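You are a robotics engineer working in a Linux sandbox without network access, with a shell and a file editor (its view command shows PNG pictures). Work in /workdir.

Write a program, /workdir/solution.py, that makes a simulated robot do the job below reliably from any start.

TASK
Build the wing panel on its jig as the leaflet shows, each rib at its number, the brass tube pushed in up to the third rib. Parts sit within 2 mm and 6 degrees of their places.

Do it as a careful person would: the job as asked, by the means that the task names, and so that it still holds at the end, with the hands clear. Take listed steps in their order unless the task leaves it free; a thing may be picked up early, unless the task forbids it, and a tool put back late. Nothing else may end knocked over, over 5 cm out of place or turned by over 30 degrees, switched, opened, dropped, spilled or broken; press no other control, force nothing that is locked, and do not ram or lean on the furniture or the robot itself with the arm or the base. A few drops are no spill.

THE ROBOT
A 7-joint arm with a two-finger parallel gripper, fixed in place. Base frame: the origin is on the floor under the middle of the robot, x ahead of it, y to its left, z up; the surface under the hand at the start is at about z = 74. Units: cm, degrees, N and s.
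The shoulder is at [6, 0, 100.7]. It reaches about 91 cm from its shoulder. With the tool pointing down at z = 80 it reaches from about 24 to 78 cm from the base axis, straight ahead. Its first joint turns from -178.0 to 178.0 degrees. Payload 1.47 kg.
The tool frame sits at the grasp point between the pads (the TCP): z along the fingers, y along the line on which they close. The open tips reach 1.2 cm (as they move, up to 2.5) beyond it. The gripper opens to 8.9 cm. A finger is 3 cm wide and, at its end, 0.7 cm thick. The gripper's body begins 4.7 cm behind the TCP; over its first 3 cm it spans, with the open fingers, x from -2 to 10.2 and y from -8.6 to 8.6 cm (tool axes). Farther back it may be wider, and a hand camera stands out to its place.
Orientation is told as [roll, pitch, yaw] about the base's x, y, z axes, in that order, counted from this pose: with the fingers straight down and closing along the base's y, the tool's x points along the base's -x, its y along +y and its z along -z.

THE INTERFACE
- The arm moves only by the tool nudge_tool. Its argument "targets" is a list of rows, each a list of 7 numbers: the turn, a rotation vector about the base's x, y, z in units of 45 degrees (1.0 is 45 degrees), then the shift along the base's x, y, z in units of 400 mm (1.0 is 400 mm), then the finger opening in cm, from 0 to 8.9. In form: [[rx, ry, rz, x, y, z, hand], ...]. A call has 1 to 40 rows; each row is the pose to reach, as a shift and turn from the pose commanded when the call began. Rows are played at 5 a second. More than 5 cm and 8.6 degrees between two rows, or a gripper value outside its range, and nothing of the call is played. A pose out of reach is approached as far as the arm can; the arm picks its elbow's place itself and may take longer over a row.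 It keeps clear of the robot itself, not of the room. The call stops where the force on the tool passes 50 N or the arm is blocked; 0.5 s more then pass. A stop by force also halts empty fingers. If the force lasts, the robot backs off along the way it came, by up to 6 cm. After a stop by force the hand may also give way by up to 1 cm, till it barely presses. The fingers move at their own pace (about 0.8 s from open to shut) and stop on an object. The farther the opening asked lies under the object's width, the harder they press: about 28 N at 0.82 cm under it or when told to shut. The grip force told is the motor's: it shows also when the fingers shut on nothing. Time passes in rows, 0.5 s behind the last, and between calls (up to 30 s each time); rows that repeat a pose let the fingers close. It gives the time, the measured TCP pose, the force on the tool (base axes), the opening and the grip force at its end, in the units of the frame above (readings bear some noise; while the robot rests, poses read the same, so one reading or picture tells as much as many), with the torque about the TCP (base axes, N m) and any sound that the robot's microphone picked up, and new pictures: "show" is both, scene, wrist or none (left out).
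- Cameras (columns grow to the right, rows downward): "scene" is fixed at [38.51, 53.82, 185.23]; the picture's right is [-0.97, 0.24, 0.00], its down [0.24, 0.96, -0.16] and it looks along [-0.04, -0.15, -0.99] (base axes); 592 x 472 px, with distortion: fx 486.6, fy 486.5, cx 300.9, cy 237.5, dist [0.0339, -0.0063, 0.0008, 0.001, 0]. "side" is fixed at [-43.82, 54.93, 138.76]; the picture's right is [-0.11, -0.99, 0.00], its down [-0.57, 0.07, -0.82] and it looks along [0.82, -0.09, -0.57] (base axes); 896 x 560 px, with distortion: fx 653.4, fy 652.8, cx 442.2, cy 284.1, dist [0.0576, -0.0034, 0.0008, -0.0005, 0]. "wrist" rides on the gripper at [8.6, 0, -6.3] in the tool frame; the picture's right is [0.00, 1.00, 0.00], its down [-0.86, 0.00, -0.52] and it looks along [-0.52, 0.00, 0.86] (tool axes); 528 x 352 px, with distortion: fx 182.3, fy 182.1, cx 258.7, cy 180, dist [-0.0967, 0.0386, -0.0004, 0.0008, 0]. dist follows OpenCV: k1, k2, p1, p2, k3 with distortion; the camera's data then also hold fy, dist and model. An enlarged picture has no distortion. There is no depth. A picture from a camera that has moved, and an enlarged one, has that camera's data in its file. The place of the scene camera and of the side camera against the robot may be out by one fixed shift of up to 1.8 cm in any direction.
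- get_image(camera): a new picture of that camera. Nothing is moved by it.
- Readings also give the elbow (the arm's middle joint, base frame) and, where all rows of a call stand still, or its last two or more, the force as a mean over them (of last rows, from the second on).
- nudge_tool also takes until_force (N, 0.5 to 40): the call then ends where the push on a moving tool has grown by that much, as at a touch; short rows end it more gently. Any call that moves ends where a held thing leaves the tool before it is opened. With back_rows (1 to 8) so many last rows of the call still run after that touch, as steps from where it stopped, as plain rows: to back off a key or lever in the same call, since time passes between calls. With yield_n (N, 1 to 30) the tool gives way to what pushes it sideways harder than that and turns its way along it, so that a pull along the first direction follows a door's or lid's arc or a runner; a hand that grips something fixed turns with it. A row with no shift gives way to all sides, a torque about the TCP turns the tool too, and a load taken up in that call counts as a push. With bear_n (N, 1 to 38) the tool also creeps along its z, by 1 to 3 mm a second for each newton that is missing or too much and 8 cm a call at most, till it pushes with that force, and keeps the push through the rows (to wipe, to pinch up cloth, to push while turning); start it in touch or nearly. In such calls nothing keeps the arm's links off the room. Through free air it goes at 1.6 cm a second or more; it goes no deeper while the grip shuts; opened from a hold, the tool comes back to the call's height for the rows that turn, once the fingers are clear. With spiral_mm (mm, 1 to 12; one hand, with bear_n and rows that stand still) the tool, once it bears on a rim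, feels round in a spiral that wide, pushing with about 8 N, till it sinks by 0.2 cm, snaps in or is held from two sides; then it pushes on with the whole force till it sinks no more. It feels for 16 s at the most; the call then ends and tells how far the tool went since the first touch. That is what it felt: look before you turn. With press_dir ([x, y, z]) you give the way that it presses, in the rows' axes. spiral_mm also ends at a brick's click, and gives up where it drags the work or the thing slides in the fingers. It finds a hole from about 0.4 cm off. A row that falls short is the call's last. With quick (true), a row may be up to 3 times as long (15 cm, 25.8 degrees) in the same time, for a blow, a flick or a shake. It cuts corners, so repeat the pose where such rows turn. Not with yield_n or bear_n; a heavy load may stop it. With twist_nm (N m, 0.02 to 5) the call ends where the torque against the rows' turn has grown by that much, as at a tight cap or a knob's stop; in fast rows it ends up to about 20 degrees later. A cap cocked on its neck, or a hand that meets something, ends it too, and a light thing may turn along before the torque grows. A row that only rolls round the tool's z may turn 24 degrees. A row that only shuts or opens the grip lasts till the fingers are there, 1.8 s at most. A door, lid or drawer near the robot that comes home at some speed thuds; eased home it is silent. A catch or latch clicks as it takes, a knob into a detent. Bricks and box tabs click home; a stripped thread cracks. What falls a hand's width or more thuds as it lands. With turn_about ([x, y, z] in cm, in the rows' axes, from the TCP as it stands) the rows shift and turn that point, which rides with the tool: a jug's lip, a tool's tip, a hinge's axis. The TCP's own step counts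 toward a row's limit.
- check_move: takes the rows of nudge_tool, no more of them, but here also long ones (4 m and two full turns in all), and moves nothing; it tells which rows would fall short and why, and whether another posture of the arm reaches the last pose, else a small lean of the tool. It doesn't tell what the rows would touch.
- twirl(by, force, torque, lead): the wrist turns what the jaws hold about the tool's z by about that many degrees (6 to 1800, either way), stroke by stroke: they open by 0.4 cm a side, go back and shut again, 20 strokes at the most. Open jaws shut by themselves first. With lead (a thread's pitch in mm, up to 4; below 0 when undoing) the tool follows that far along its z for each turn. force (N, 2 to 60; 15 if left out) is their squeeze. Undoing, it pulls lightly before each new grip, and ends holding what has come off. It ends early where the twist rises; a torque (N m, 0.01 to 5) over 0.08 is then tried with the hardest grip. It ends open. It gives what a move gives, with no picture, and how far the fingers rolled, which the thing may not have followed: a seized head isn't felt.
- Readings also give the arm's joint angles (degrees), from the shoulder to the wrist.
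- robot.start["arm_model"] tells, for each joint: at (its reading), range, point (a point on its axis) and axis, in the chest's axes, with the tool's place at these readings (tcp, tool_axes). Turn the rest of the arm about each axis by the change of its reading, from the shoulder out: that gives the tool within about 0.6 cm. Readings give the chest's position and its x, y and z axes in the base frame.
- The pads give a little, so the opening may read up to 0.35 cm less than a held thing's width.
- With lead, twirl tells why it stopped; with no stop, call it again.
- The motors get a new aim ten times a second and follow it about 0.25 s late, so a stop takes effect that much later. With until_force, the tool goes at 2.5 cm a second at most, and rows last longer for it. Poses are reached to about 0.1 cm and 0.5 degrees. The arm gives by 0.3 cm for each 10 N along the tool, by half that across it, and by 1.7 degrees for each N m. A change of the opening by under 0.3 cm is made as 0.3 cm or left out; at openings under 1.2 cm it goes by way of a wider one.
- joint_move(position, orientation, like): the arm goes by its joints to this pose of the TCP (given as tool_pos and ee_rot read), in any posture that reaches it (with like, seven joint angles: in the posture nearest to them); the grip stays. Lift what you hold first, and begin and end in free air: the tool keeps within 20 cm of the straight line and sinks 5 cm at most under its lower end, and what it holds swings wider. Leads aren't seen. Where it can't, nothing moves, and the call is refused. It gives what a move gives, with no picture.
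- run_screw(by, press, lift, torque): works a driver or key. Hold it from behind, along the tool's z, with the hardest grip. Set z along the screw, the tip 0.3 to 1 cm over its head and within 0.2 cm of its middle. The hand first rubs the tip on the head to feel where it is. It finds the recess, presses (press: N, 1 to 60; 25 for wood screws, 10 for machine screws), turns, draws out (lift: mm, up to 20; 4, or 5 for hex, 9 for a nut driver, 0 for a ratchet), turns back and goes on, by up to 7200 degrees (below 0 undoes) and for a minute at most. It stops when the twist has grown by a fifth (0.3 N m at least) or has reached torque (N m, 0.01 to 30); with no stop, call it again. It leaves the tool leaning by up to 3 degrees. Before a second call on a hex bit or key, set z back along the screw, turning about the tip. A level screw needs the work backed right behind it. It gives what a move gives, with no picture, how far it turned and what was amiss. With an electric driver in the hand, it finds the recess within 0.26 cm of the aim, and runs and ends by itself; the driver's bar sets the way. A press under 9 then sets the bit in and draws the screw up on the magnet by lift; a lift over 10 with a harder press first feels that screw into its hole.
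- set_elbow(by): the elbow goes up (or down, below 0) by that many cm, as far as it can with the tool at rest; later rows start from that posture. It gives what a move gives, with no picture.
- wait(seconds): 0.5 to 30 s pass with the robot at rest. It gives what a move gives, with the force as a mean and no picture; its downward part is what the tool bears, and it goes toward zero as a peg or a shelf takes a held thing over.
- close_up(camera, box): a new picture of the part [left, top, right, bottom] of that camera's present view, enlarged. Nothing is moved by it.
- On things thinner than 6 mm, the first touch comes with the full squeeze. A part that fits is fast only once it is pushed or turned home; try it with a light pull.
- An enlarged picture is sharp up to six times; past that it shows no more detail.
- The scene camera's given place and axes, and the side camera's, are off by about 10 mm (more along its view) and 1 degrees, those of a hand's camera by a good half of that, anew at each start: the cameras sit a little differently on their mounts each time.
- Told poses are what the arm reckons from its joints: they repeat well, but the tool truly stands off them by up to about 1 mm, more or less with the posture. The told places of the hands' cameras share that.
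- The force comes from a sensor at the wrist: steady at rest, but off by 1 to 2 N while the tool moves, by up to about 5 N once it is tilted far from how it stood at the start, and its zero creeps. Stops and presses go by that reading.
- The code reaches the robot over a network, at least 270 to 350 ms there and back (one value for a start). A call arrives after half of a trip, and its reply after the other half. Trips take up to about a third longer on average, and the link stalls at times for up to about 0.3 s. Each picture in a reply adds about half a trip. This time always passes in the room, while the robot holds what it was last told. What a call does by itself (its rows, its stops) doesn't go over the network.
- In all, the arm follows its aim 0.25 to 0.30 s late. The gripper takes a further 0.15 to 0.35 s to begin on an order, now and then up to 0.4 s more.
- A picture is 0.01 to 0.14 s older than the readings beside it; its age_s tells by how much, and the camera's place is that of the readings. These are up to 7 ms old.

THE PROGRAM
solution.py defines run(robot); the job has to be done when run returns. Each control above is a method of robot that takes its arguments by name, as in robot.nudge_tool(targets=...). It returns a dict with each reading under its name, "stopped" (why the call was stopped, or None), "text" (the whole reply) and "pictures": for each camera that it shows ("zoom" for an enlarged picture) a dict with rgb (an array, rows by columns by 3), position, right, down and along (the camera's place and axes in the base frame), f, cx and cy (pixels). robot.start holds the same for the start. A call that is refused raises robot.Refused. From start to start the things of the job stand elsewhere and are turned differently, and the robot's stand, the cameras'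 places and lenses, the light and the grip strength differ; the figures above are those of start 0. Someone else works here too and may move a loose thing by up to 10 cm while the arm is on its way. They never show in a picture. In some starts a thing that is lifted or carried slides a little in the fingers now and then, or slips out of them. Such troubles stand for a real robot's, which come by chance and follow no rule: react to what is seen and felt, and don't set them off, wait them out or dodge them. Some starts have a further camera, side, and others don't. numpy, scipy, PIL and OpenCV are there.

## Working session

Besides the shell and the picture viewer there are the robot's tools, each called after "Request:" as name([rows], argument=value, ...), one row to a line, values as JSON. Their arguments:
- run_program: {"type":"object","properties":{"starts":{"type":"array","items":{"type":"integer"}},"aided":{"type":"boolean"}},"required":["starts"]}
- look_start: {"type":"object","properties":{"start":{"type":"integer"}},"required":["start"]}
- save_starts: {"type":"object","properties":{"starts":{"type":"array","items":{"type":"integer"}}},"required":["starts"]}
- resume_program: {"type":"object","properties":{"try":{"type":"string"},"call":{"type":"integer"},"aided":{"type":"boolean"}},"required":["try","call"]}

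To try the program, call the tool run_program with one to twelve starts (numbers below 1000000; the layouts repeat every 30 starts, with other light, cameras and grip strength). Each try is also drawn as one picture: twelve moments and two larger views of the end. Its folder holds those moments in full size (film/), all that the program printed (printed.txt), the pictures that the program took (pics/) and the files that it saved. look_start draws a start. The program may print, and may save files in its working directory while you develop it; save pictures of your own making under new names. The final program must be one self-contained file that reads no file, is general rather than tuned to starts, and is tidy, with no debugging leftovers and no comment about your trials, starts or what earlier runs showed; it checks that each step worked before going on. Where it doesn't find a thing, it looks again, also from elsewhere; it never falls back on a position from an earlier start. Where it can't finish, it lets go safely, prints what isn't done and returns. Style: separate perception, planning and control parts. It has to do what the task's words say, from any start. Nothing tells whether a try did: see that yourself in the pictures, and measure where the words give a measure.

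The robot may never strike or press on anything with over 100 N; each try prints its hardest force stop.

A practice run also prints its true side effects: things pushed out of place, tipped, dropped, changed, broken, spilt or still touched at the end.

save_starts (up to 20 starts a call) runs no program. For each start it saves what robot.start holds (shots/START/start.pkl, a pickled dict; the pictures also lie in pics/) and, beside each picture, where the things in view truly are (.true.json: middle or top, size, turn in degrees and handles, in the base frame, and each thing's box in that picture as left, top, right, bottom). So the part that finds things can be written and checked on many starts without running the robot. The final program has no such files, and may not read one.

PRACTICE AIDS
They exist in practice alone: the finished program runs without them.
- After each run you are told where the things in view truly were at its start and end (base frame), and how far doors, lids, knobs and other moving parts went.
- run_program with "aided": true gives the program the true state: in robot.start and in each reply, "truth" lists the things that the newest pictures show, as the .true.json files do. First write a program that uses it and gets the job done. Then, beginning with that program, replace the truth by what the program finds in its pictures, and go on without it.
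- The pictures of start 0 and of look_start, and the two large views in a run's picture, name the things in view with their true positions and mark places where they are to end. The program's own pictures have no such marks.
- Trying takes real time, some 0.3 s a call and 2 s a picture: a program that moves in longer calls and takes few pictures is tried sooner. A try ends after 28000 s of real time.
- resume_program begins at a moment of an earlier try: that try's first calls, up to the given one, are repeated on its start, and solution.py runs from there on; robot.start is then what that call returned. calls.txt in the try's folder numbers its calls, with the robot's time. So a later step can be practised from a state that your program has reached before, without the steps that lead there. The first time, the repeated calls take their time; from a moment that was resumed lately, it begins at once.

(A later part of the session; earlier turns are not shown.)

```bash
cd /workdir && cat src/50_plan.py
```

```text
# ======================================================================================
# Planning: grasps and places
# ======================================================================================

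UP = np.array([0.0, 0.0, 1.0])
SAFE_HEIGHT = 6.6       # what travels stays over this
SAG = 0.06              # how far a carried part may come to hang down, for each cm from the fingers
TUBE_STUB = 1.3         # the tube is let go this far short of W3, and then pushed
TURNING_LEAN = 62       # a quarter turn begins at this lean, so that the camera ends clear of the mat
TURNING_DROP = 0.3
OVERHANG = 1.3          # a flat rib that sticks out this far over a stand's side tips up against it
PARKING = [(33, -10), (39, -10), (28, -10), (33, 13), (-32, 13)]


def hand(heading, lean=0.0):
    """The tool pointing down with its camera toward `heading`; a lean swings the tips that way."""
    return turn("z", heading) @ turn("x", 180) @ turn("y", lean)


def split_heading(tool):
    """A tool's heading, and the least tilt that takes the upright tool to it."""
    tilt = Rotation.align_vectors([tool[:3, 2]], [-UP])[0]
    return bearing(tilt.inv().apply(tool[:3, 0])), tilt.as_rotvec(degrees=True)


def lowest(bodies):
    return min(carry(frame, shape.corners if shape in (PALM, CAMERA_BODY) else shape.points)[:, 2].min()
               for shape, frame in bodies)


def raised(frame, height):
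    return shift(z=height) @ frame


def drawn_back(tool, distance):
    """The pose moved as nearly upward as the plane of the pads allows."""
    return shift(*distance * unit(UP - tool[2, 1] * tool[:3, 1])) @ tool


@dataclass
class Grasp:
    grip: np.ndarray            # the tool's pose in the part's frame
    width: float
    cost: float = 0.0
    shallow: bool = False       # whether the tips have to feel their way down to the ground
    swing: np.ndarray = None    # how the shutting pads move the part, in its own frame

    def gripped(self, frame):
        """Where a part that lay at that pose is once the pads have shut."""
        return frame if self.swing is None else frame @ self.swing

    def tool(self, frame):
        return self.gripped(frame) @ self.grip

    @property
    def span(self):
        """The room that the part takes between the open pads."""
        return self.width if self.swing is None else self.width + 0.9


@dataclass
class Move:
    action: str                 # "seat", "lay", "straighten" or "drag"
    part: Part
    grasp: Grasp
    opening: float              # of the fingers on their way to the part
    target: np.ndarray          # where the part is let go


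def pinch(tips, axes, width, cost=0.0):
    return Grasp(shift(*tips) @ axes @ shift(z=-finger_reach(width)), width, cost)


def squared(hold, planned):
    """A part's pose in the tool's frame once the pads have pressed it flat between them, as planned."""
    normal = hold[:3, :3] @ planned[1, :3]
    result = pose(hold[:3, 3], Rotation.align_vectors([(0, 1, 0)], [normal])[0].as_matrix() @ hold[:3, :3])
    result[1, 3] = planned[1, 3]
    return result


def corner_rise(lean):
    """How far the middle of a leaning finger tip lies over its lower corner."""
    return FINGER_WIDTH / 2 * abs(np.sin(np.radians(lean)))


def seating_grasps(part):
    """The grasps with which a part can be put in its place."""
    if part.kind == "rib":
        return [pinch((0, y, z + corner_rise(lean)), hand(90, lean), RIB_THICKNESS, lean / 20 + abs(y - 2.7) / 4 + z)
                for lean in range(0, 45, 5) for y in (2.7, 3.4, 2.12, 4.5, 0.8, 6.3) for z in (0.3, 0.9)]
    if part.kind == "tube":
        return [pinch((-6.2, 0, -0.5), hand(180), 0.6)]
    if part.kind == "mount":
        return [pinch((x, 0, z), hand(heading, lean), 2.0, abs(x) + z + abs(lean) / 20)
                for heading in (180, 0) for x in (0, 0.35, -0.35) for z in (-0.3, -0.1, 0.1) for lean in (0, 12, -12)]
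    if part.kind == "servo":
        return [pinch((x, 0, 0.25), hand(heading), 1.2, abs(x)) for heading in (180, 0) for x in (0, 0.35, -0.35)]
    side = part.shape.most[1] * 2
    return [pinch((x, 0, -side / 2 - depth), hand(heading), side, abs(x) / 12 + (heading == 0) * 0.1 - depth)
            for heading in (180, 0) for x in RIB_PITCH * np.array([0, 1, -1]) for depth in (0.55, 0.2, -0.1)]


def pinches(shape, frame, axis, centre, offsets, insets, leans):
    """Yields grasps from above that shut along one axis of a shape which lies at that pose. They sit
    at the offsets from the centre, and the tips stay short of the shape's underside by the insets."""
    rise, across = frame[2, :3], np.eye(3)[axis]
    down = unit(rise[axis] * across - rise)
    for side, offset in itertools.product((1, -1) if abs(rise[axis]) < 0.75 else (), offsets):
        upright = pose(centre, np.c_[side * np.cross(across, down), side * across, down]) @ shift(x=offset)
        points = carry(inverse(upright), shape.points)
        depths = points[np.abs(points[:, 0]) < FINGER_WIDTH / 2, 2]
        for inset, lean in itertools.product(insets if len(depths) else (), leans):
            tips = upright @ shift(z=depths.max() - inset - corner_rise(lean)) @ turn("y", lean)
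            points = carry(inverse(tips), shape.points)
            bite = points[(np.abs(points[:, 0]) < FINGER_WIDTH / 2) & (points[:, 2] < 0)]
            depth = -bite[:, 2].min(initial=0)
            if 0.17 < depth < 3.7:
                width = np.ptp(bite[:, 1])
                cost = abs(offset) / max(offsets) + abs(lean) / 25 + inset + 0.4 / depth + width / 8 + 2 * abs(rise[axis])
                grip = tips @ shift(0, bite[:, 1].min() + width / 2, -finger_reach(width))
                yield Grasp(grip, width, cost, depth < 0.45)


def handling_grasps(part):
    """Grasps for taking a part, however it lies, to where it can be gripped anew."""
    shape, frame, origin = part.shape, part.pose, np.zeros(3)
    if part.kind in LONG:
        return list(pinches(shape, frame, 1, origin, shape.most[0] * np.linspace(-0.6, 0.6, 9), (-0.3, 0.1), (0, 20, -20)))
    if part.kind in SMALL:
        return [grasp for axis in range(3) for grasp in
                pinches(shape, frame, axis, origin, (0, 0.8, -0.8, 1.6, -1.6), (0.15, 0.45, 0.8), (0, 25, -25, 45, -45))]
    edges = pinches(shape, frame, 2, origin, (0, 1.2, -1.2, 2.4, -2.4), (0.1,), (0, 12, -12, 24, -24))
    tilt = np.degrees(np.arctan2(frame[2, 0], abs(frame[2, 2]))) * np.sign(frame[2, 2])
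    swing = shift(z=1.6) @ turn("y", np.clip(tilt, -25, 25)) @ shift(z=-1.6) if abs(tilt) > 8 else None
    faces = pinches(shape, frame if swing is None else frame @ swing, 0, (0, 1.5, 0), (0, 1.5, -1.5, 3, -3),
                    (0.5, 0.9, 1.3), (0, 15, -15, 30, -30)) if abs(tilt) < 65 else ()
    return [*(replace(grasp, swing=swing) for grasp in faces), *(replace(grasp, cost=grasp.cost + 3) for grasp in edges)]


def presses(part):
    """Yields poses of the shut fingers on top of a part, as grasps."""
    points = carry(part.pose, part.shape.points)
    first, middle, last = landmarks(part, part.pose)
    for lean, aside, share, side in itertools.product((0, 20, 35, -20), (0, 0.5, -0.5), (0, 0.15, -0.15), (0, 180)):
        spot = middle + share * (last - first)
        spot[2] = points[np.linalg.norm(points[:, :2] - spot[:2], axis=1) < 1.8, 2].max()
        corner = shift(np.sign(lean) * FINGER_WIDTH / 2, aside, -finger_reach(0))
        yield Grasp(inverse(part.pose) @ shift(*spot) @ hand(bearing(last - first) + side, lean) @ corner, 0.0)


def laid(part, axes, x=0.0, y=0.0):
    """The pose of a part that rests on the mat with its middle at that place, turned as `axes`."""
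    points = carry(axes, part.shape.points)
    low, high = points.min(axis=0), points.max(axis=0)
    return shift(x - (low[0] + high[0]) / 2, y - (low[1] + high[1]) / 2, -low[2]) @ axes


def resting_axes(frame):
    """How a small part that lies so is to be laid down: with the same side up, and ready
    for a quarter turn toward upright from the +x side."""
    axis = np.abs(frame[2, :3]).argmax()
    up, ahead = np.eye(3)[axis] * np.sign(frame[2, axis]), np.eye(3)[0 if axis == 2 else 2]
    return pose(axes=np.array([ahead, np.cross(up, ahead), up]))


def is_upright(frame):
    return resting_axes(frame)[2, 2] > 0.5


def turning_grasp(part):
    """A grasp for the quarter turn, as deep as the mat allows before and after it."""
    axes = resting_axes(part.pose)
    corners = carry(axes, part.shape.corners)
    x, _, z = corners.min(axis=0) + 0.14
    tips = (x - TURNING_DROP + corner_rise(90 - TURNING_LEAN), 0, z + corner_rise(TURNING_LEAN))
    grasp = pinch(tips, hand(180, TURNING_LEAN), np.ptp(corners[:, 1]))
    return Grasp(inverse(axes) @ grasp.grip, grasp.width)


def rests(part, frame):
    """Places, the best first, where a part that is now at that pose can be laid down to be gripped anew."""
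    if part.kind == "rib":
        stands = sorted(STANDS, key=lambda x: abs(x - 20))
        tipping = [shift(x + side * (STAND_WIDTH / 2 + OVERHANG), 3.3, STAND_TOP + RIB_THICKNESS / 2) @ turn("y", -90 * side)
                   for x in stands for side in (1, -1)]
        return [shift(x, STAND_LINE, STAND_FLOOR) for x in stands] + tipping
    if part.kind == "tube":
        return [shift(*CRADLE) @ turn("z", yaw) for yaw in (0, 180)]
    if part.kind in RODS:
        return [shift(0, y, RACK_TOP + part.shape.most[2]) @ turn("z", yaw)
                for y in (-12.2, -9.1, -15.3, -5.9) for yaw in (0, 180)]
    axes = resting_axes(frame)
    return [laid(part, turn("z", yaw) @ axes, x, y) for x, y in PARKING for yaw in (0, 180)[:1 + int(abs(axes[2, 2]))]]


def parkings(part, hold, width):
    """Poses in which a part, held so by an upright tool, comes down on the open mat."""
    frames = [laid(part, pose(axes=(hand(heading) @ hold)[:3, :3]), x, y) for heading in (180, 0) for x, y in PARKING]
    return [raised(frame, max(0.0, 0.15 - lowest(finger_bodies(frame @ inverse(hold), width)))) for frame in frames]


def nearest_twin(part, frame):
    """Of the poses that look alike for this part, the one most like its seat's. A rod is taken
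    to lie level across its width."""
    if part.kind in ("rib", "servo"):
        return frame
    if part.kind in LONG:
        across = unit(np.cross(UP, frame[:3, 0]))
        frame = pose(frame[:3, 3], np.c_[frame[:3, 0], across, np.cross(frame[:3, 0], across)])
    return frame if frame[0, 0] > 0 else frame @ turn("z", 180)


def landmarks(part, frame):
    """A part's one end, its middle and its other end."""
    middle = (part.shape.least + part.shape.most) / 2
    half = (part.shape.most - part.shape.least) / 2
    return carry(frame, middle + np.outer((-1, 0, 1), half * (half == half.max())))


def displacement(part, frame, other):
    return np.linalg.norm(landmarks(part, frame) - landmarks(part, other), axis=1).max()


def is_within(part, frame, limits, angle=180):
    """Whether a part's landmarks are that near to where that pose has them, along the three axes."""
    return (part.pose is not None and gap(part.pose, frame)[1] < angle
            and (np.abs(landmarks(part, part.pose) - landmarks(part, frame)) < limits).all())


def is_in_stand(part):
    return any(is_within(part, shift(x, STAND_LINE, STAND_FLOOR), (0.3, 2.5, 0.3), 8) for x in STANDS)


def is_threaded(part):
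    """Whether the part is the tube and runs through the holes of W1 and W2."""
    return part.kind == "tube" and is_within(part, part.seat, (4.2, 0.4, 0.4))


def is_askew(part):
    """Whether the part is a rib that stands in its clips, but leans."""
    return part.kind == "rib" and is_within(part, part.seat, (0.45, 0.3, 0.25), 18) and not is_seated(part)


def is_free_to_slide(part):
    """Whether the part is one of the upper rods, which have no end stops."""
    return part.kind in RODS and part.seat[2, 3] > SLOT_FLOOR + 1


def is_seated(part):
    if part.kind == "tube":
        return is_threaded(part) and part.pose[0, 3] > part.seat[0, 3] - 0.13
    return is_within(part, part.seat, (0.15 if is_free_to_slide(part) else 0.25, 0.25, 0.2), 4 if part.kind == "rib" else 5)


def lies_under(part, frame, others):
    lifted = [(part.shape, raised(frame, height)) for height in np.arange(0.3, 3, 0.15)]
    return clearance(lifted, [(other.shape, other.pose) for other in others], 0.1) < -0.04


def next_probe(felt, first, span):
    """Where to feel for a seat next, or None: by the deepest try so far, on the side to which the part
    was pushed there. `felt` lists each try's place, how far it fell short, and that push."""
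    if not felt:
        return first
    least = min(short for _, short, _ in felt)
    place, _, push = next(result for result in felt if result[1] < least + 0.05)
    lattice = [first + 0.08 * np.array(steps) for steps in itertools.product(*(range(-count, count + 1) for count in span))]
    fresh = [probe for probe in lattice if not any(np.allclose(probe, result[0]) for result in felt)]
    return min(fresh, key=lambda probe: np.linalg.norm(probe - place - 0.04 * np.clip(push, -1.5, 1.5)), default=None)


# ======================================================================================
# Planning: ways and moves
# ======================================================================================

class Planner:
    """Chooses views, grasps and ways, from the arm's build and from what stands on the table."""

    def __init__(self, model, parts):
        points, axes = np.array(model["point"]), np.array(model["axis"])
        self.span = np.linalg.norm(points[3] - points[1]) + np.linalg.norm(points[5] - points[3])
        offset = np.array(model["tcp"]) - points[5]
        self.hand_length = abs(offset @ axes[6])
        self.wrist_offset = np.linalg.norm(np.cross(offset, axes[6]))
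        self.shoulder = None        # known once the board is
        self.parts = parts

    # ---------------------------------------------------------------- the arm

    def twist(self, tool):
        """The tool's heading against the direction in which the arm points."""
        return wrap(split_heading(tool)[0] - bearing(tool[:3, 3] - self.shoulder))

    def reaches(self, tool):
        flange = carry(tool, (0, 0, -self.hand_length))
        inward = self.shoulder - flange
        wrist = flange + self.wrist_offset * unit(inward - (inward @ tool[:3, 2]) * tool[:3, 2])
        stretch = np.linalg.norm(wrist - self.shoulder)
        return tool[2, 2] < -0.4 and 20 < stretch < self.span - 1.3 and abs(self.twist(tool)) < 160

    def aloft(self, tool, load=None):
        """The pose raised, if need be, to where the hand and its load pass over everything."""
        low = lowest(gripper_bodies(tool, 2.0))
        if load:
            low = min(low, lowest([(load[0], tool @ load[1])]) - SAG * lever_arms(load[0]).max())
        return raised(tool, max(0.0, SAFE_HEIGHT - low))

    def way(self, start, twist, goal, opening, load=None):
        """Poses from `start`, where the wrist has the given twist, over everything to above the goal."""
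        ends = [self.aloft(tool, load) for tool in (start, goal)]
        twists = (twist, self.twist(goal))
        headings = [bearing(tool[:3, 3] - self.shoulder) + angle for tool, angle in zip(ends, twists)]
        headings = [near + wrap(split_heading(tool)[0] - near) for tool, near in zip(ends, headings)]
        tilts = [split_heading(tool)[1] for tool in ends]
        swing = max(abs(headings[1] - headings[0]), np.linalg.norm(tilts[1] - tilts[0]))
        count = 2 + int(max(gap(*ends)[0] / 8, swing / 15))
        for bow in (0, -4, 4, -8, -14):
            poses = []
            for share in np.linspace(0, 1, count):
                place = ends[0][:3, 3] * (1 - share) + ends[1][:3, 3] * share + (0, bow * np.sin(np.pi * share), 0)
                tilt = motion(np.r_[0, 0, 0, tilts[0] * (1 - share) + tilts[1] * share])
                tool = shift(*place) @ tilt @ hand(headings[0] * (1 - share) + headings[1] * share)
                poses.append(self.aloft(tool, load))
            bodies = [body for tool in poses[1:-1] for body in gripper_bodies(tool, opening)]
            bodies += [(load[0], tool @ load[1]) for tool in poses[1:-1] if load]
            if clearance(bodies, [(KEEP_OUT, np.eye(4))]) > 0.3:
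                break
        return poses

    def viewpoint(self, mount, target, headings, distance, leans):
        """A free pose from which the camera looks at the target, for the first heading that has one."""
        for heading, lean, extra in itertools.product(headings, (*leans, 15, 30, 42), (0, 4)):
            axes = hand(heading, lean)
            tool = self.aloft(shift(*(target - carry(axes @ mount, (0, 0, distance + extra)))) @ axes)
            if self.reaches(tool) and clearance(gripper_bodies(tool, WIDE_OPEN), [(KEEP_OUT, np.eye(4))]) > 0.5:
                return tool
        return None

    # ---------------------------------------------------------------- room

    def room(self, part, tool, opening):
        """The gap that the gripper keeps to everything but the part, on its way to the pose."""
        others, least = surroundings(self.parts, part), 0.5
        for distance in (0, 0.7, 1.5, 3):
            if least > 0:
                least = clearance(gripper_bodies(drawn_back(tool, distance), opening), others, least)
        return least

    def has_room(self, part, tool, opening, least):
        return self.reaches(tool) and self.reaches(raised(tool, 6)) and self.room(part, tool, opening) > least

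    def widest_opening(self, part, tool, width, spare):
        """The opening that leaves most room on both sides of the fingers, and that room."""
        room, opening = max((min(extra / 2, self.room(part, tool, width + extra)), width + extra) for extra in spare)
        return opening, room

    def unplaced(self, without):
        return [part for part in self.parts if part is not without and part.pose is not None and not part.done]

    def is_built_in(self, part, frame):
        """Whether that pose is about the part's seat, and a part of a later step is seated on it."""
        later = [other for other in self.parts[self.parts.index(part) + 1:] if other.done]
        return displacement(part, frame, part.seat) < 1 and lies_under(part, frame, later)

    def is_pinned(self, part):
        """Whether the part can't be lifted without lifting another."""
        if part.kind != "tube" and displacement(part, part.pose, part.seat) < 1:
            return self.is_built_in(part, part.pose) or lies_under(part, part.pose, self.unplaced(part))
        return lies_under(part, part.pose, [other for other in self.parts if other is not part and other.pose is not None])

    def vacant(self, part, targets, ignored=None):
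        """Those of the targets that leave room for the fingers beside the other loose parts."""
        others = [(other.shape, other.pose) for other in self.unplaced(part) if other is not ignored]
        return [target for target in targets if clearance([(part.shape, target)], others, 2.5) > 2.2
                and clearance([(part.shape, target)], FURNITURE, 0.1) > -0.05]

    # ---------------------------------------------------------------- moves

    def openings(self, part, grasps, least):
        """Yields the grasps that leave the fingers that much room, the best first, each with its opening."""
        for grasp in sorted(grasps, key=lambda grasp: grasp.cost):
            tool = drawn_back(grasp.tool(part.pose), 0.2 * grasp.shallow)
            if self.has_room(part, tool, grasp.span, least):
                opening, room = self.widest_opening(part, tool, grasp.span, (1.3, 0.9, 0.6, 0.4))
                if room > least:
                    yield grasp, opening

    def transfers(self, action, part, grasps, targets, least):
        """Yields the moves that take a part to one of the targets or, without any, to the open mat."""
        for grasp, opening in () if self.is_pinned(part) else self.openings(part, grasps, least):
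            for target in self.vacant(part, parkings(part, inverse(grasp.grip), grasp.width)) if targets is None else targets:
                if self.has_room(part, drawn_back(target @ grasp.grip, 0.2 * grasp.shallow), grasp.width + 0.5, least / 2):
                    yield Move(action, part, grasp, opening, target)
                    break

    def straightenings(self, part):
        """Yields moves that pinch a leaning rib upright where it stands."""
        grasps = [replace(grasp, swing=inverse(part.pose) @ part.seat) for grasp in seating_grasps(part)]
        for grasp, opening in self.openings(part, grasps, 0.1):
            yield Move("straighten", part, grasp, opening, part.seat)

    def rightings(self, part):
        """Yields moves that give a small part a quarter turn toward upright, if it lies ready for that."""
        axes = resting_axes(part.pose)
        if not is_upright(part.pose) and gap(pose(axes=part.pose[:3, :3]), axes)[1] < 25:
            spots = [laid(part, turn("y", -90) @ axes, x, y) for x, y in PARKING]
            targets = [raised(spot, TURNING_DROP) for spot in self.vacant(part, spots)]
            yield from self.transfers("lay", part, [turning_grasp(part)], targets, 0.05)

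    def clearings(self, part, grasps):
        """Yields moves that take other loose parts from over a part, or from where its best grasp needs room."""
        needed = [(part.shape, raised(part.pose, height)) for height in (0, 0.5, 1)]
        for grasp in sorted(grasps, key=lambda grasp: grasp.cost)[:1]:
            needed += finger_bodies(grasp.tool(part.pose), grasp.span + 1.3)

        def leeway(other, frame):
            return clearance([(other.shape, frame)], needed, 0.35)

        for other in self.unplaced(part):
            if leeway(other, other.pose) < 0.2:
                spots = rests(other, other.pose)
                if other.kind in RODS:
                    lines = sorted([other.pose[1, 3], *np.arange(-15.8, -5.2, 0.7)], key=lambda y: abs(y - other.pose[1, 3]))
                    spots = [shift(x, y, RACK_TOP + other.shape.most[2]) for y in lines if y < -5.2 for x in (0, -4.7, 4.7)]
                spots = [spot for spot in self.vacant(other, spots, part) if leeway(other, spot) > 0.25]
                yield from self.transfers("lay", other, handling_grasps(other), spots, 0.1)

    def drags(self, part, grasps):
        """Yields moves that slide a part, under the shut fingers, to where one of its best grasps has room."""
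        others = surroundings(self.parts, part)
        touching = min(0.0, clearance([(part.shape, raised(part.pose, 0.15))], others, 0.1))
        grasps = sorted(grasps, key=lambda grasp: grasp.cost)[:8]
        press = next((grasp for grasp in presses(part) if self.has_room(part, grasp.tool(part.pose), 0, 0.1)), None)
        first, _, last = landmarks(part, part.pose)
        for distance, angle in itertools.product((1, 2, 4, 7, 11), range(0, 360, 45)) if press else ():
            way = distance * turn("z", bearing(last - first) + angle)[:3, 0]
            frames = [shift(*share * way) @ part.pose for share in np.linspace(1, 0, 2 * distance, endpoint=False)]
            if (np.abs(landmarks(part, frames[0])[1, :2]) < (BENCH_END - 5, 16)).all() \
                    and clearance([(part.shape, raised(frame, 0.15)) for frame in frames], others, 0.1) > touching - 0.03 \
                    and all(self.has_room(part, press.tool(frame), 0, 0.1) for frame in frames) \
                    and any(self.has_room(part, drawn_back(grasp.tool(frames[0]), 0.2), grasp.span + 0.9, 0.22) for grasp in grasps):
                yield Move("drag", part, press, 0.0, frames[0])

    def moves(self, part):
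        """Yields the moves that bring a part nearer to its seat, the best first."""
        if is_askew(part):
            yield from self.straightenings(part)
        if self.is_built_in(part, part.pose):
            return
        seat = shift(x=-TUBE_STUB) @ part.seat if part.kind == "tube" else part.seat
        grasps = handling_grasps(part)
        elsewhere = [rest for rest in self.vacant(part, rests(part, part.pose)) if displacement(part, rest, part.pose) > 1]
        for least in (0.22, 0.07):
            if part.kind != "rib" or is_in_stand(part):
                yield from self.transfers("seat", part, seating_grasps(part), [seat], least)
            if part.kind in SMALL:
                yield from self.rightings(part)
            yield from self.transfers("lay", part, grasps, elsewhere, least)
            yield from self.clearings(part, grasps)
        yield from self.transfers("lay", part, grasps, None, 0.07)
        yield from self.drags(part, grasps)

    def way_out(self, part, frame, hold, width):
        """A place where a held part, now at that pose, can be laid down."""
        fallback = parkings(part, hold, width)
        return next((rest for rest in self.vacant(part, rests(part, frame) + fallback)
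                     if self.has_room(part, drawn_back(rest @ inverse(hold), 0.2), width + 0.5, 0)), fallback[0])
```

```bash
cd /workdir && cat src/30_track.py src/35_find.py; cat dev/stat.py dev/sh.sh dev/fv.py
```

```text
# ======================================================================================
# Perception: pictures and outline fitting
# ======================================================================================

class View:
    """A picture, its lens, and its camera's pose in some frame."""

    def __init__(self, picture):
        self.image = np.asarray(picture["rgb"], np.float32)
        self.focal = np.array([picture["f"], picture.get("fy", picture["f"])])
        self.centre = np.array([picture["cx"], picture["cy"]])
        self.distortion = picture.get("dist")
        self.size = np.array(self.image.shape[1::-1])
        axes = Rotation.from_matrix(np.c_[picture["right"], picture["down"], picture["along"]]).as_matrix()
        self.told = pose(picture["position"], axes)     # in the base frame, as the robot tells it
        self.camera = self.told
        self.tool = None                                # the tool's pose, for the hand's camera
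        self.screens = []                               # the gripper's bodies, seen from the camera

    def pixels(self, local):
        """Pixels of points given in the camera's frame."""
        flat = local[..., :2] / np.maximum(local[..., 2:], 0.1)
        if self.distortion is not None:
            k1, k2, p1, p2, k3 = self.distortion
            x, y = np.moveaxis(np.clip(flat, -4, 4), -1, 0)
            r2 = x * x + y * y
            gain = 1 + r2 * (k1 + r2 * (k2 + r2 * k3))
            flat = np.stack([x * gain + 2 * p1 * x * y + p2 * (r2 + 2 * x * x),
                             y * gain + p1 * (r2 + 2 * y * y) + 2 * p2 * x * y], axis=-1)
        return flat * self.focal + self.centre

    def project(self, points):
        return self.pixels(carry(inverse(self.camera), points))

    def within(self, points, border=3):
        local = carry(inverse(self.camera), points)
        pixels = self.pixels(local)
        return (local[..., 2] > 1) & ((pixels > border) & (pixels < self.size - 1 - border)).all(axis=-1)

    def sees(self, points, bodies=()):
        """Which points are in the picture and hidden neither by the gripper nor by the bodies."""
        seen = self.within(points)
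        eye = self.camera[:3, 3]
        lifted = points + 0.03 * unit(eye - points)
        for shape, frame in [*bodies, *((shape, self.camera @ frame) for shape, frame in self.screens)]:
            back = inverse(frame)
            seen[seen] = ~shape.hides(carry(back, lifted[seen]), carry(back, eye))
        return seen

    def colours(self, pixels):
        grid = np.asarray(pixels, np.float32)
        return cv2.remap(self.image, grid[..., 0], grid[..., 1], cv2.INTER_LINEAR, borderMode=cv2.BORDER_REPLICATE)


class EdgeScan:
    """Colour steps found across a shape's visible edges, in one or more views. A small motion
    has seven numbers here: three shifts, three turns, and the pixels by which the contour seems
    grown, as it does against a darker or brighter ground."""
    STEP = 0.5          # pixels between samples
    FAINT = 2.5         # colour change per pixel that counts as half an edge

    def __init__(self, views, shape, frame, bodies, spread):
        self.views = views
        picked = [self._pick(view, shape, frame, bodies) for view in views]
        self.chosen, along, outward = zip(*picked)
        self.points = [shape.points[chosen] for chosen in self.chosen]
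        self.pixels, along = self._project(frame), np.vstack(along)
        self.normals, self.count = along[:, ::-1] * (1, -1), len(along)
        slopes = [self.offsets(frame @ motion(step)) * 100 for step in np.eye(6) / 100]
        self.slopes = np.c_[np.transpose(slopes), np.sign((np.vstack(outward) * self.normals).sum(axis=1))]
        if self.count:
            wanted = 2.5 * np.percentile(np.linalg.norm(self.slopes[:, :6] * spread, axis=1), 97) + 4
            self._scan(along, int(min(wanted, 90) / self.STEP))

    @staticmethod
    def _pick(view, shape, frame, bodies):
        """Visible edge points about three pixels apart, the edges' directions in the picture,
        and for points on the contour the way out of it."""
        contour, crease = shape.outline(carry(inverse(frame), view.camera[:3, 3]))
        chosen = np.flatnonzero(contour | crease)
        chosen = chosen[view.within(carry(frame, shape.points[chosen]))]
        points, pixels = shape.points[chosen], view.project(carry(frame, shape.points[chosen]))
        along = view.project(carry(frame, points + shape.strides[chosen] / 10)) - pixels
        outward = view.project(carry(frame, points + (shape.left + shape.right)[chosen] / 100)) - pixels
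        keep = np.diff(np.floor(np.cumsum(np.minimum(np.linalg.norm(along, axis=1) * 10 / 3, 1))), prepend=0) > 0
        keep[keep] = view.sees(carry(frame, points[keep]), [*bodies, (shape, frame)])
        return chosen[keep], unit(along[keep]), (outward * contour[chosen, None])[keep]

    def _project(self, frame):
        return np.vstack([view.project(carry(frame, points)) for view, points in zip(self.views, self.points)])

    def _scan(self, along, half):
        self.across = np.arange(-half, half + 1) * self.STEP
        line = self.pixels[:, None] + self.across[:, None] * self.normals[:, None]
        cuts = np.cumsum([len(points) for points in self.points])[:-1]
        colours = np.mean([np.vstack([view.colours(part) for view, part in zip(self.views, np.split(line + k * along[:, None], cuts))
                                      if len(part)]) for k in (-2, -1, 0, 1, 2)], axis=0)
        change = ndimage.gaussian_filter1d(colours, 0.8 / self.STEP, axis=1, order=1, mode="nearest") / self.STEP
        self.contrast = np.sqrt((change ** 2).mean(axis=2))
        around = ndimage.maximum_filter1d(self.contrast, 7, axis=1)
        self.peaks = (self.contrast / (around + 1e-6)) ** 4 * around ** 2 / (around ** 2 + self.FAINT ** 2)
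        self.peaks[:, [0, -1]] = 0

    def offsets(self, frame):
        """How far the edge points move, across the edges, when the shape takes that pose."""
        return ((self._project(frame) - self.pixels) * self.normals).sum(axis=1)

    def emphasis(self, spread):
        """Weights that give a say to the few edges which alone show some way of moving."""
        rows = self.slopes * spread
        leverage = (rows @ np.linalg.inv(rows.T @ rows + 9 * np.eye(7)) * rows).sum(axis=1)
        weights = 1 + np.minimum(leverage * self.count / 7, 8)
        return weights / weights.sum()

    def support(self, offsets, blurs):
        """For rows of offsets, how near each edge point comes to a colour step."""
        levels = np.rint(np.log2(np.clip(blurs, 0.5, 16))).astype(int)
        peaks = np.zeros_like(self.peaks)
        for level in np.unique(levels):
            peaks[levels == level] = 2 ** (max(level, 0) / 2) * ndimage.gaussian_filter1d(
                self.peaks[levels == level], 2.0 ** level / self.STEP, axis=1, mode="constant")
        peaks[:, [0, -1]] = 0
        columns = np.clip((offsets - self.across[0]) / self.STEP + 0.5, 0, len(self.across) - 1).astype(np.int32)
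        return peaks[np.arange(self.count), columns]

    def marks(self, expected, width):
        """The colour step next to each expected offset, and a weight for it."""
        span = np.arange(-7, 8) + np.rint((expected[:, None] - self.across[0]) / self.STEP).astype(int)
        rows, span = np.arange(self.count)[:, None], np.clip(span, 1, len(self.across) - 2)
        before, at, after = (self.contrast[rows, span + k] for k in (-1, 0, 1))
        places = self.across[span] + self.STEP * np.clip((after - before) / (2 * (2 * at - before - after) + 1e-6), -0.5, 0.5)
        weights = self.peaks[rows, span] * (at >= np.maximum(before, after))
        best = (weights * np.exp(-0.5 * ((places - expected[:, None]) / width) ** 2)).argmax(axis=1)
        return places[rows[:, 0], best], weights[rows[:, 0], best]


@dataclass
class Fit:
    pose: np.ndarray
    match: float = 0.0          # the share of the visible edges that the pictures bear out
    count: int = 0              # the number of visible edge points


def search_motions(scan, spread, weights, chains):
    """Motions of about the given spread, in units of it, that lay the edges on colour steps."""
    dice = np.random.default_rng(0)
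    rows = (scan.slopes * spread).astype(np.float32)
    stiffness = (rows.T * weights) @ rows
    best = np.zeros((chains, 7))
    sweeps = np.geomspace(max(1.0, np.sqrt(np.trace(stiffness))), 0.3, 7)
    for stage, sweep in enumerate(sweeps):
        jump = np.linalg.cholesky(np.linalg.inv(np.eye(7) / 1.5 + stiffness / sweep ** 2)).T
        trials = best[:, None] + dice.normal(size=(chains, 250, 7)) @ jump * (spread > 0)
        trials[:, 0] = best
        support = scan.support(trials.astype(np.float32) @ rows.T, 0.25 * np.linalg.norm(rows @ jump.T, axis=1))
        scores = support @ weights - 0.003 * (trials ** 2).sum(axis=2)
        best = trials[np.arange(chains), scores.argmax(axis=1)]
    return best


def polish_motion(scan, spread, weights, start, before):
    """The nearest best motion, in units of the spread, and its match."""
    rows, step = scan.slopes * spread, start
    for width in (1.2, 0.9, 0.7, 0.7):
        marks, strength = scan.marks(rows @ step, width)
        trust = weights * scan.count * strength / (1 + ((rows @ step - marks) / (0.7 * width)) ** 2) ** 2
        step = np.linalg.solve((rows.T * trust) @ rows + 3 * np.eye(7), (rows.T * trust) @ marks - 3 * before)
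    return step, weights @ (strength * np.exp(-0.5 * ((rows @ step - marks) / 0.9) ** 2))


def fit_shape(views, shape, guess, spread, bodies=(), chains=8):
    """Fits a shape's edges to the views. `spread` is how far off the guess may be: three
    shifts and three turns in the shape's own axes, zero for what is known."""
    spread, fit = np.r_[spread, 0.5], Fit(guess)
    for share, tries in ((1.0, chains), (0.25, 2), (0.0, 0)):
        scan = EdgeScan(views, shape, fit.pose, bodies, share * spread[:6])
        if scan.count < 3:
            return Fit(guess)
        weights = scan.emphasis(spread)
        before = np.divide(np.r_[step_of(inverse(guess) @ fit.pose), 0], spread, out=np.zeros(7), where=spread > 0)
        starts = [np.zeros(7), *(share * search_motions(scan, share * spread, weights, tries) if tries else ())]
        step, match = max((polish_motion(scan, spread, weights, start, before) for start in starts),
                          key=lambda pair: pair[1] - 0.003 * ((before + pair[0]) ** 2).sum())
        fit = Fit(fit.pose @ motion((step * spread)[:6]), match, scan.count)
    return fit


def fit_widening(views, shape, guess, spread, bodies):
    """Fits near the guess, and farther from it if that leaves many edges unexplained."""
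    near = fit_shape(views, shape, guess, spread, bodies)
    far = fit_shape(views, shape, guess, 3 * np.array(spread), bodies, chains=30) if near.match < 0.7 else near
    return far if far.match > near.match + 0.04 else near


def fit_ends(views, shape, frame, bodies):
    """Slides a rod along itself until its end faces lie where the views show them."""
    ends = copy.copy(shape)
    ends.seam = shape.seam | (np.abs(shape.points[:, 0]) < shape.most[0] - 0.01)
    fit = fit_shape(views, ends, frame, (0.5, 0.02, 0.02, 0, 0, 0), bodies, chains=30)
    return Fit(frame @ shift(x=(inverse(frame) @ fit.pose)[0, 3]), fit.match, fit.count)


def fit_part(views, part, guess, spread, bodies):
    """Fits a part near the guess. A rod counts as found only if its ends are."""
    fit = fit_widening(views, part.shape, guess, spread, bodies)
    if part.kind in LONG:
        ends = fit_ends(views, part.shape, fit.pose, bodies)
        fit = Fit(ends.pose, min(fit.match, ends.match + 0.15), fit.count) if ends.count else fit
    return fit


def crossing(views, points, shares):
    """The point that agrees best with one line of sight from each view."""
    rays = [unit(point - view.camera[:3, 3]) for point, view in zip(points, views)]
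    weights = [share * (np.eye(3) - 0.95 * np.outer(ray, ray)) for share, ray in zip(shares, rays)]
    return np.linalg.solve(sum(weights), sum(weight @ point for weight, point in zip(weights, points)))


def fit_apart(views, shape, guess, spread, bodies=()):
    """Fits a small shape to each view by itself, as the views' places disagree a little."""
    fits = [fit_shape([view], shape, guess, spread, bodies) for view in views]
    shares = np.array([fit.match * fit.count for fit in fits]) + 1e-6
    axes = Rotation.from_matrix([fit.pose[:3, :3] for fit in fits]).mean(shares).as_matrix()
    count = sum(fit.count for fit in fits)
    return Fit(pose(crossing(views, [fit.pose[:3, 3] for fit in fits], shares), axes), shares.sum() / max(count, 1), count)


# ======================================================================================
# Perception: finding things
# ======================================================================================

def plane_grid(x0, x1, y0, y1, z, cell):
    x, y = np.meshgrid(np.arange(x0, x1, cell), np.arange(y0, y1, cell))
    return np.dstack([x, y, np.full_like(x, z)])


def is_green(colours):
    red, green, blue = np.moveaxis(colours, -1, 0)
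    return (green - red > 0.1 * (green + red + 10)) & (green > 0.95 * blue)


def find_board(views):
    """The board's rough pose in the base frame, from the green of its mat."""
    grid = plane_grid(-70.0, 130.0, -130.0, 130.0, MAT_HEIGHT, 1.0)
    evidence = sum(view.within(grid) * (2.0 * is_green(view.colours(view.project(grid))) - 1) for view in views)
    patch = plane_grid(-55.0, 56.0, -55.0, 56.0, 0.0, 1.0)
    best_score, best = -np.inf, None
    for yaw in range(-180, 180, 3):
        x, y, _ = np.moveaxis(carry(turn("z", -yaw), patch), -1, 0)
        mat = (np.abs(x) < 45) & (np.abs(y) < 17) & ~((np.abs(x) < 19.5) & (y > -3.5))
        template = np.where(mat, 1.0, -0.7 * ((np.abs(x) < 49) & (np.abs(y) < 21)))
        scores = cv2.filter2D(evidence.astype(np.float32), -1, template.astype(np.float32), borderType=cv2.BORDER_CONSTANT)
        scores[grid @ turn("z", yaw)[:3, 1] < 20] = -np.inf      # the noses point to the robot's side
        cell = np.unravel_index(scores.argmax(), scores.shape)
        if scores[cell] > best_score:
            best_score, best = scores[cell], shift(*grid[cell]) @ turn("z", yaw)
    return best


def find_jig(view, guess):
    """Fits the jig to one picture, from a guess that may be some centimetres off."""
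    plate = Shape(JIG.prisms[:1], 0.5)
    fits = [fit_shape([view], plate, guess @ shift(x, y), (1.2, 1.2, 1.0, 1, 1, 2))
            for x, y in ((0, 0), (2.5, 0), (-2.5, 0), (0, 2.5), (0, -2.5))]
    fits = [fit_shape([view], JIG, fit.pose, (0.2, 0.2, 0.2, 0.5, 0.5, 0.5)) for fit in fits]
    return max(fits, key=lambda fit: fit.match)


def calibrate(sightings, mount, level):
    """The camera's true pose on the tool and the board's correction, from pairs of a view and
    the jig's pose in it. `level` is the correction of the board's height, found by touch."""
< truncated lines 272-335 >
...e = np.moveaxis(colours, -1, 0)
    foreign = (levels == 0) & ~is_green(colours)
    warmth = np.log((red + 12) / (blue + 12))
    for level in (TABLE_Z, JIG_TOP):
        here = free & (levels == level)
        if here.any():
            change = np.log((colours + 12) / (np.median(colours[here], axis=0) + 12))
            tinted, dark = np.ptp(change, axis=2) > 0.2, change.mean(axis=2) < -0.5
            foreign |= here & (tinted | dark & (level == TABLE_Z or kind == "stringer"))
    if kind == "servo":
        values = np.where(warmth < -0.3, 1.0, 0.2)
    elif kind == "stringer":
        values = np.where((warmth < 0.25) & (colours.max(axis=2) < 130), 1.0, -0.3)
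    else:
        values = np.where(warmth > 0.15, 1.0, -0.3)
    values = np.where(foreign, values, np.where((levels == TABLE_Z) & (kind in WOODEN), -0.05, -1.0)) * free
    broad = cv2.morphologyEx(np.uint8(values > 0), cv2.MORPH_OPEN, np.ones((int(4 * scale),) * 2, np.uint8))
    return cv2.GaussianBlur(np.where(broad, -0.3, values), (0, 0), 0.6)


class Silhouettes:
    """Finds rough poses at which a part covers what looks like it in all views."""

    def __init__(self, views, part, bodies):
        self.views, self.part = views, part
        self.maps = [likeness(view, part.kind, bodies) for view in views]
        self.dice = np.random.default_rng(0)
        shape = part.shape
        self.size, self.middle = shape.most - shape.least, (shape.most + shape.least) / 2
        strewn = shape.least + self.size * self.dice.random((400, 3))
        self.inner = strewn[shape.contains(strewn)][:70] - self.middle

    def votes(self, points):
        """Each view's word on each point."""
        sunk = points[..., 2] < ground_height(points[..., 0], points[..., 1]) - 0.15
        for view, values in zip(self.views, self.maps):
            cells = np.rint(view.project(points) / 2).astype(int)
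            inside = ((cells >= 0) & (cells < values.shape[::-1])).all(axis=-1)
            cells[~inside] = 0
            yield np.where(sunk, -1.0, values[cells[..., 1], cells[..., 0]] * inside)

    def agreement(self, frame):
        return np.mean(list(self.votes(carry(frame, self.inner + self.middle))))

    def _scores(self, places, axes):
        points = places[:, None] + self.inner @ axes.transpose(0, 2, 1)
        faces = self.size.min() / self.size
        areas = [np.abs(np.einsum("nij,ni->nj", axes, unit(view.camera[:3, 3] - places))) @ faces for view in self.views]
        cover = np.mean([area * votes.mean(axis=1) for area, votes in zip(areas, self.votes(points))], axis=0)
        return cover - 0.01 * places[:, 2]

    def _seeds(self, cells, count):
        """Poses that lay the part's long side through two of the cells, or through one."""
        first, second = cells[self.dice.integers(len(cells), size=(2, count))]
        apart = np.linalg.norm(second - first, axis=1, keepdims=True)
        paired = (apart > 0.15 * self.size.max()) & (apart < self.size.max())
        along = unit(np.where(paired, second - first, self.dice.normal(size=(count, 3)) * (1, 1, 0.3)))
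        across = unit(np.cross(along, self.dice.normal(size=(count, 3))))
        axes = np.roll(np.stack([along, across, np.cross(along, across)], axis=2), self.size.argmax(), axis=2)
        return np.where(paired, (first + second) / 2, first) + along * self.dice.normal(size=(count, 1)) * self.size.max() / 8, axes

    def poses(self, avoided=()):
        """Unlike poses, the best first, away from the avoided places."""
        cells = np.vstack([plane_grid(-BENCH_END, BENCH_END, -18.5, 24.0, z, 0.3).reshape(-1, 3) for z in np.arange(-1.3, 7, 0.4)])
        cells = cells[self.views[0].within(cells) | self.views[-1].within(cells)]
        values = np.mean(list(self.votes(cells)), axis=0)
        for place in avoided:
            values[np.linalg.norm(cells[:, :2] - place[:2], axis=1) < 3] = 0
        if values.max(initial=0) < 0.25:
            return []
        places, axes = self._seeds(cells[values > 0.65 * values.max()], 6000)
        chosen = np.argsort(-self._scores(places, axes))[:80]
        places, axes = places[chosen], axes[chosen]
        shifts = 0.3 + self.size / 25
        turns = np.minimum(30, 40 / np.sqrt((self.size ** 2).sum() - self.size ** 2))
        for scale in np.geomspace(1.5, 0.12, 14):
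            steps = self.dice.normal(size=(len(places), 30, 6)) * np.r_[shifts, turns] * scale
            steps[:, 0] = 0
            places = (places[:, None] + steps[..., :3] @ axes.transpose(0, 2, 1)).reshape(-1, 3)
            axes = np.repeat(axes, 30, axis=0) @ Rotation.from_rotvec(steps[..., 3:].reshape(-1, 3), degrees=True).as_matrix()
            scores = self._scores(places, axes)
            chosen = scores.reshape(-1, 30).argmax(axis=1) + np.arange(0, len(places), 30)
            places, axes, scores = places[chosen], axes[chosen], scores[chosen]
        found = []
        for k in np.argsort(-scores):
            frame = nearest_twin(self.part, pose(places[k], axes[k]) @ shift(*-self.middle))
            if scores[k] > 0.08 and all(np.abs(carry(frame - other, self.part.shape.corners)).max() > 0.7 for other in found):
                found.append(frame)
        return found


def slope_maps(view, border):
    """For eight directions, how near every second pixel lies to a colour step across that direction."""
    smooth = cv2.GaussianBlur(view.image, (0, 0), 1.0)
    across, down = (cv2.Sobel(smooth, cv2.CV_32F, *order, scale=1 / 8) for order in ((1, 0), (0, 1)))
    whole = (across ** 2 + down ** 2).mean(axis=2)
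    maps = []
    for angle in np.arange(8) * np.pi / 8:
        power = ((np.cos(angle) * across + np.sin(angle) * down) ** 2).mean(axis=2)
        edge = (power / (whole + EdgeScan.FAINT ** 2)) ** 3
        maps.append(np.pad(cv2.GaussianBlur(edge.astype(np.float32), (0, 0), 2.5)[::2, ::2], border))
    return np.array(maps)


def slide_outline(view, maps, shape, guess, reach):
    """Slides a small shape's edges over the picture, by up to `reach` cells of its slope maps.
    Returns the best score, and where the shape's origin then is."""
    eye = carry(inverse(guess), view.camera[:3, 3])
    chosen = np.flatnonzero(np.any(shape.outline(eye), axis=0))
    chosen = chosen[::1 + len(chosen) // 160]
    points = shape.points[chosen]
    chosen = chosen[~shape.hides(points + 0.03 * unit(eye - points), eye)]
    pixels = view.project(carry(guess, shape.points[chosen]))
    along = view.project(carry(guess, shape.points[chosen] + shape.strides[chosen])) - pixels
    sector = np.rint(np.arctan2(-along[:, 0], along[:, 1]) * 8 / np.pi).astype(int) % 8
    u, v = np.rint(np.clip(pixels, 0, view.size - 2) / 2).astype(int).T + reach
    down, across = np.mgrid[-reach:reach:2, -reach:reach:2].reshape(2, -1)
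    cells = np.ravel_multi_index((sector, v, u), maps.shape) + (down * maps.shape[2] + across)[:, None]
    scores = maps.ravel()[cells].mean(axis=1)
    best = scores.argmax()
    depth = carry(inverse(view.camera), guess[:3, 3])[2]
    return scores[best], guess[:3, 3] + view.camera[:3, :2] @ (across[best], down[best]) * 2 * depth / view.focal[0]


def best_turning(views, shape, place, turnings, bodies, reach=50):
    """The best fit of a small shape that lies near the place, turned about as one of the turnings."""
    maps = [slope_maps(view, reach) for view in views]
    ranked = []
    for axes in turnings:
        resting = ground_height(*place[:2]) - carry(axes, shape.points)[:, 2].min()
        guess = shift(*place[:2], resting if place[2] < resting + 1.6 else place[2]) @ axes
        scores, points = zip(*(slide_outline(view, slopes, shape, guess, reach) for view, slopes in zip(views, maps)))
        ranked.append((sum(scores), shift(*crossing(views, points, np.square(scores) + 1e-6)) @ axes))
    ranked.sort(key=lambda pair: -pair[0])
    spread = np.array((0.2, 0.2, 0.2, 7, 7, 7))
    fits = [fit_apart(views, shape, guess, spread, bodies) for _, guess in ranked[:10]]
    best = max(fits, key=lambda fit: (fit.match - 0.3) * np.sqrt(fit.count))
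    return fit_apart(views, shape, best.pose, spread / 2, bodies)


def turnings(part, leaning):
    """The ways in which a small part can lie: on one of its sides, or else leaning."""
    leans = [turn("x", angle) for angle in (-36, -18, 18, 36)] + [turn("y", angle) for angle in (-72, -54, -36, -18, 18, 36, 54, 72)]
    yaws = np.arange(0, 360 if part.kind == "servo" else 180, 10)
    return [turn("z", yaw) @ lean @ turn("x", roll)
            for yaw in yaws for lean in (leans if leaning else [np.eye(4)]) for roll in (0, 90, -90, 180)]


def resting_play(part):
    """How far a part may be from where it is kept or was laid down."""
    plays = {"rib": (0.08, 0.6, 0.05, 0.3, 0.3, 0.3), "tube": (0.6, 0.1, 0.04, 0, 0.2, 0.5)}
    return plays.get(part.kind, (0.4, 0.15, 0.04, 0, 0.1, 0.7) if part.kind in RODS else (0.3, 0.3, 0.1, 1, 1, 5))


def locate(views, part, guess, bodies):
    """A part's pose in close views of where it is thought to be, or None."""
    silhouettes = Silhouettes(views, part, bodies)

    def worth(fit):
        return fit.match + 0.4 * silhouettes.agreement(fit.pose)

    def fits():
        yield fit_part(views, part, guess, resting_play(part), bodies)
        rough = silhouettes.poses()
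        if part.kind in SMALL:
            for leaning in (False, True):
                yield best_turning(views, part.shape, [*rough, guess][0][:3, 3], turnings(part, leaning), bodies)
        elif rough:
            spread = np.r_[0.3, 0.3, 0.3, np.minimum(10, 20 / lever_arms(part.shape))]
            spread[3] *= part.kind == "rib"
            tries = [fit_shape(views, part.shape, frame, spread, bodies, chains=12) for frame in rough[:14]]
            yield fit_part(views, part, max(tries, key=worth).pose, spread / 2, bodies)

    best = Fit(guess)
    for fit in fits():
        best = max(best, fit, key=worth)
        if best.match > 0.55 and worth(best) > 0.8:
            break
    return grounded(part, nearest_twin(part, best.pose)) if best.match > 0.4 and worth(best) > 0.6 else None


def grounded(part, frame):
    """The pose raised out of the furniture, if it dips into it a little."""
    frames = [shift(z=height) @ frame for height in np.arange(0, 0.4, 0.05)]
    return next((frame for frame in frames if clearance([(part.shape, frame)], FURNITURE, 0.1) > -0.06), frames[0])


class Eye:
    """Takes the hand camera's pictures and places them in the board's frame."""

    def __init__(self, robot, arm):
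        self.robot, self.arm = robot, arm
        self.lens = View(robot.start["pictures"]["wrist"])
        self.told_mount = inverse(arm.home) @ self.lens.told
        self.mount = self.told_mount

    def place(self, view):
        view.tool = inverse(self.arm.board) @ view.told @ inverse(self.told_mount)
        view.camera = view.tool @ self.mount
        view.screens = finger_bodies(inverse(self.mount), self.arm.width + 0.2) + [(PALM, inverse(self.mount))]
        return view

    def wide(self):
        return self.place(View(self.robot.get_image(camera="wrist")["pictures"]["wrist"]))

    def close(self, points, margin=0.8):
        """An enlarged picture of the points."""
        self.lens.camera = self.arm.tool @ self.mount
        points = np.atleast_2d(points)
        points = np.vstack([points + margin * side * axis for axis in np.eye(3) for side in (-1, 1)])
        pixels = self.lens.project(points[self.lens.within(points, 0)])
        if not len(pixels):
            return self.wide()
        middle = (pixels.min(axis=0) + pixels.max(axis=0)) / 2
        half = self.lens.size / 2 * np.clip((np.ptp(pixels, axis=0) / self.lens.size).max(), 1 / 6, 1)
        middle = np.clip(middle, half, self.lens.size - half)
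        box = [int(round(value)) for value in (*(middle - half), *(middle + half))]
        return self.place(View(self.robot.close_up(camera="wrist", box=box)["pictures"]["zoom"]))


import re,sys,glob,numpy as np
num=lambda s:np.array([float(x) for x in s.split()])
for run in sys.argv[1:]:
    L=open(f'runs/{run}/debug.txt').read().split('\n'); cur=None; rows=[]
    for l in L:
        if ' MOVE ' in l:
            cur=dict(name=re.search(r'MOVE (.*?) (seat|to)',l).group(1),seat='seat from' in l,t=[],d=None); rows.append(cur)
        if cur is None: continue
        m=re.search(r'fit_widening .* d \[(.*?)\]',l)
        if m and 'sighted' not in cur: cur['d']=num(m.group(1))
        m=re.search(r'TRUTH (sighted|gripped|in hand|inspected \w+) ?(\(lost\) )?(.*?) \[(.*?)\]',l)
        if m and m.group(3)==cur['name']: cur.setdefault(m.group(1).split()[0],num(m.group(4)))
        m=re.search(r'TOUCH at .* togo \[(.*?)\] f \[(.*?)\]',l)
        if m: cur['t'].append((num(m.group(1))[2]+1,num(m.group(2))))
        m=re.search(r'jig_offset JIG d \[(.*?)\]',l)
        if m: cur.setdefault('jo',num(m.group(1)))
    print(run)
    for r in rows:
        if not r['seat'] or 'sighted' not in r: continue
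        f=lambda k,i=1:f"{r[k][i]:+.2f}" if k in r and r[k] is not None else '  -  '
        print(f"  {r['name'][:12]:12s} y: survey {r['sighted'][1]+r['d'][1]:+.2f} sight {f('sighted')} grip {f('gripped')} hand {f('in')} insp {f('inspected')} jo {f('jo')} | x: sight {f('sighted',0)} hand {f('in',0)} insp {f('inspected',0)} |",*[f"{-t:.2f}({q[0]:+.1f},{q[1]:+.1f})" for t,q in r['t'][:3]])
#!/bin/bash
grep -v jig_offset /workdir/runs/$1/debug.txt | awk '/TRUTH|PRINT|!!|MOVE|inspect|best|move ok|follow_slide|TOUCH/' | cut -c1-${W:-190}
# usage: fv.py RUN fit# [fit# ...]   -> v/m.png
import sys; sys.path.insert(0,'/workdir/dev')
from viz import *
import lib,os
PARTS=make_parts()
def shp(n):
    if hasattr(lib,n): return getattr(lib,n)
    return next(p.shape for p in PARTS if p.name==n)
def load(run):
    import glob
    d=glob.glob(f'/workdir/runs/{run}*')[0]
    F=pickle.load(open(d+'/fits.pkl','rb'))
    def V(x):
        v=View.__new__(View); v.__dict__.update(x); p=f"{d}/views/{x['vid']}"; v.image=(cv2.imread(p+'.png') if os.path.exists(p+'.png') else np.load(p+'.npy')).astype(np.float32)
        v.screens=[(shp(s),f) for s,f in x['screens']]; return v
    def get(k):
        f=dict(F[k]); f['views']=[V(x) for x in f['views']]; f['bodies']=[(shp(s),x) for s,x in f['bodies'] if s!='?']
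        if 'shape' in f: f['name']=f['shape']; f['shape']=shp(f['shape'])
        return f
    return get
if __name__=='__main__':
    import os
    get=load(sys.argv[1]); ims=[]; k=float(os.environ.get('K',1.5)); crop=eval(os.environ.get('CROP','None'))
    for n in sys.argv[2:]:
        f=get(int(n))
        for v in f['views']:
            if 'shape' in f and not os.environ.get('RAW'): ims.append(overlay(v,[(f['shape'],f['pose'])],f['bodies'],k,crop))
            else: ims.append(cv2.resize(v.image.astype(np.uint8),None,fx=k,fy=k,interpolation=cv2.INTER_CUBIC))
    mont(ims,'/workdir/v/m.png',int(os.environ.get('COLS',2)))
```

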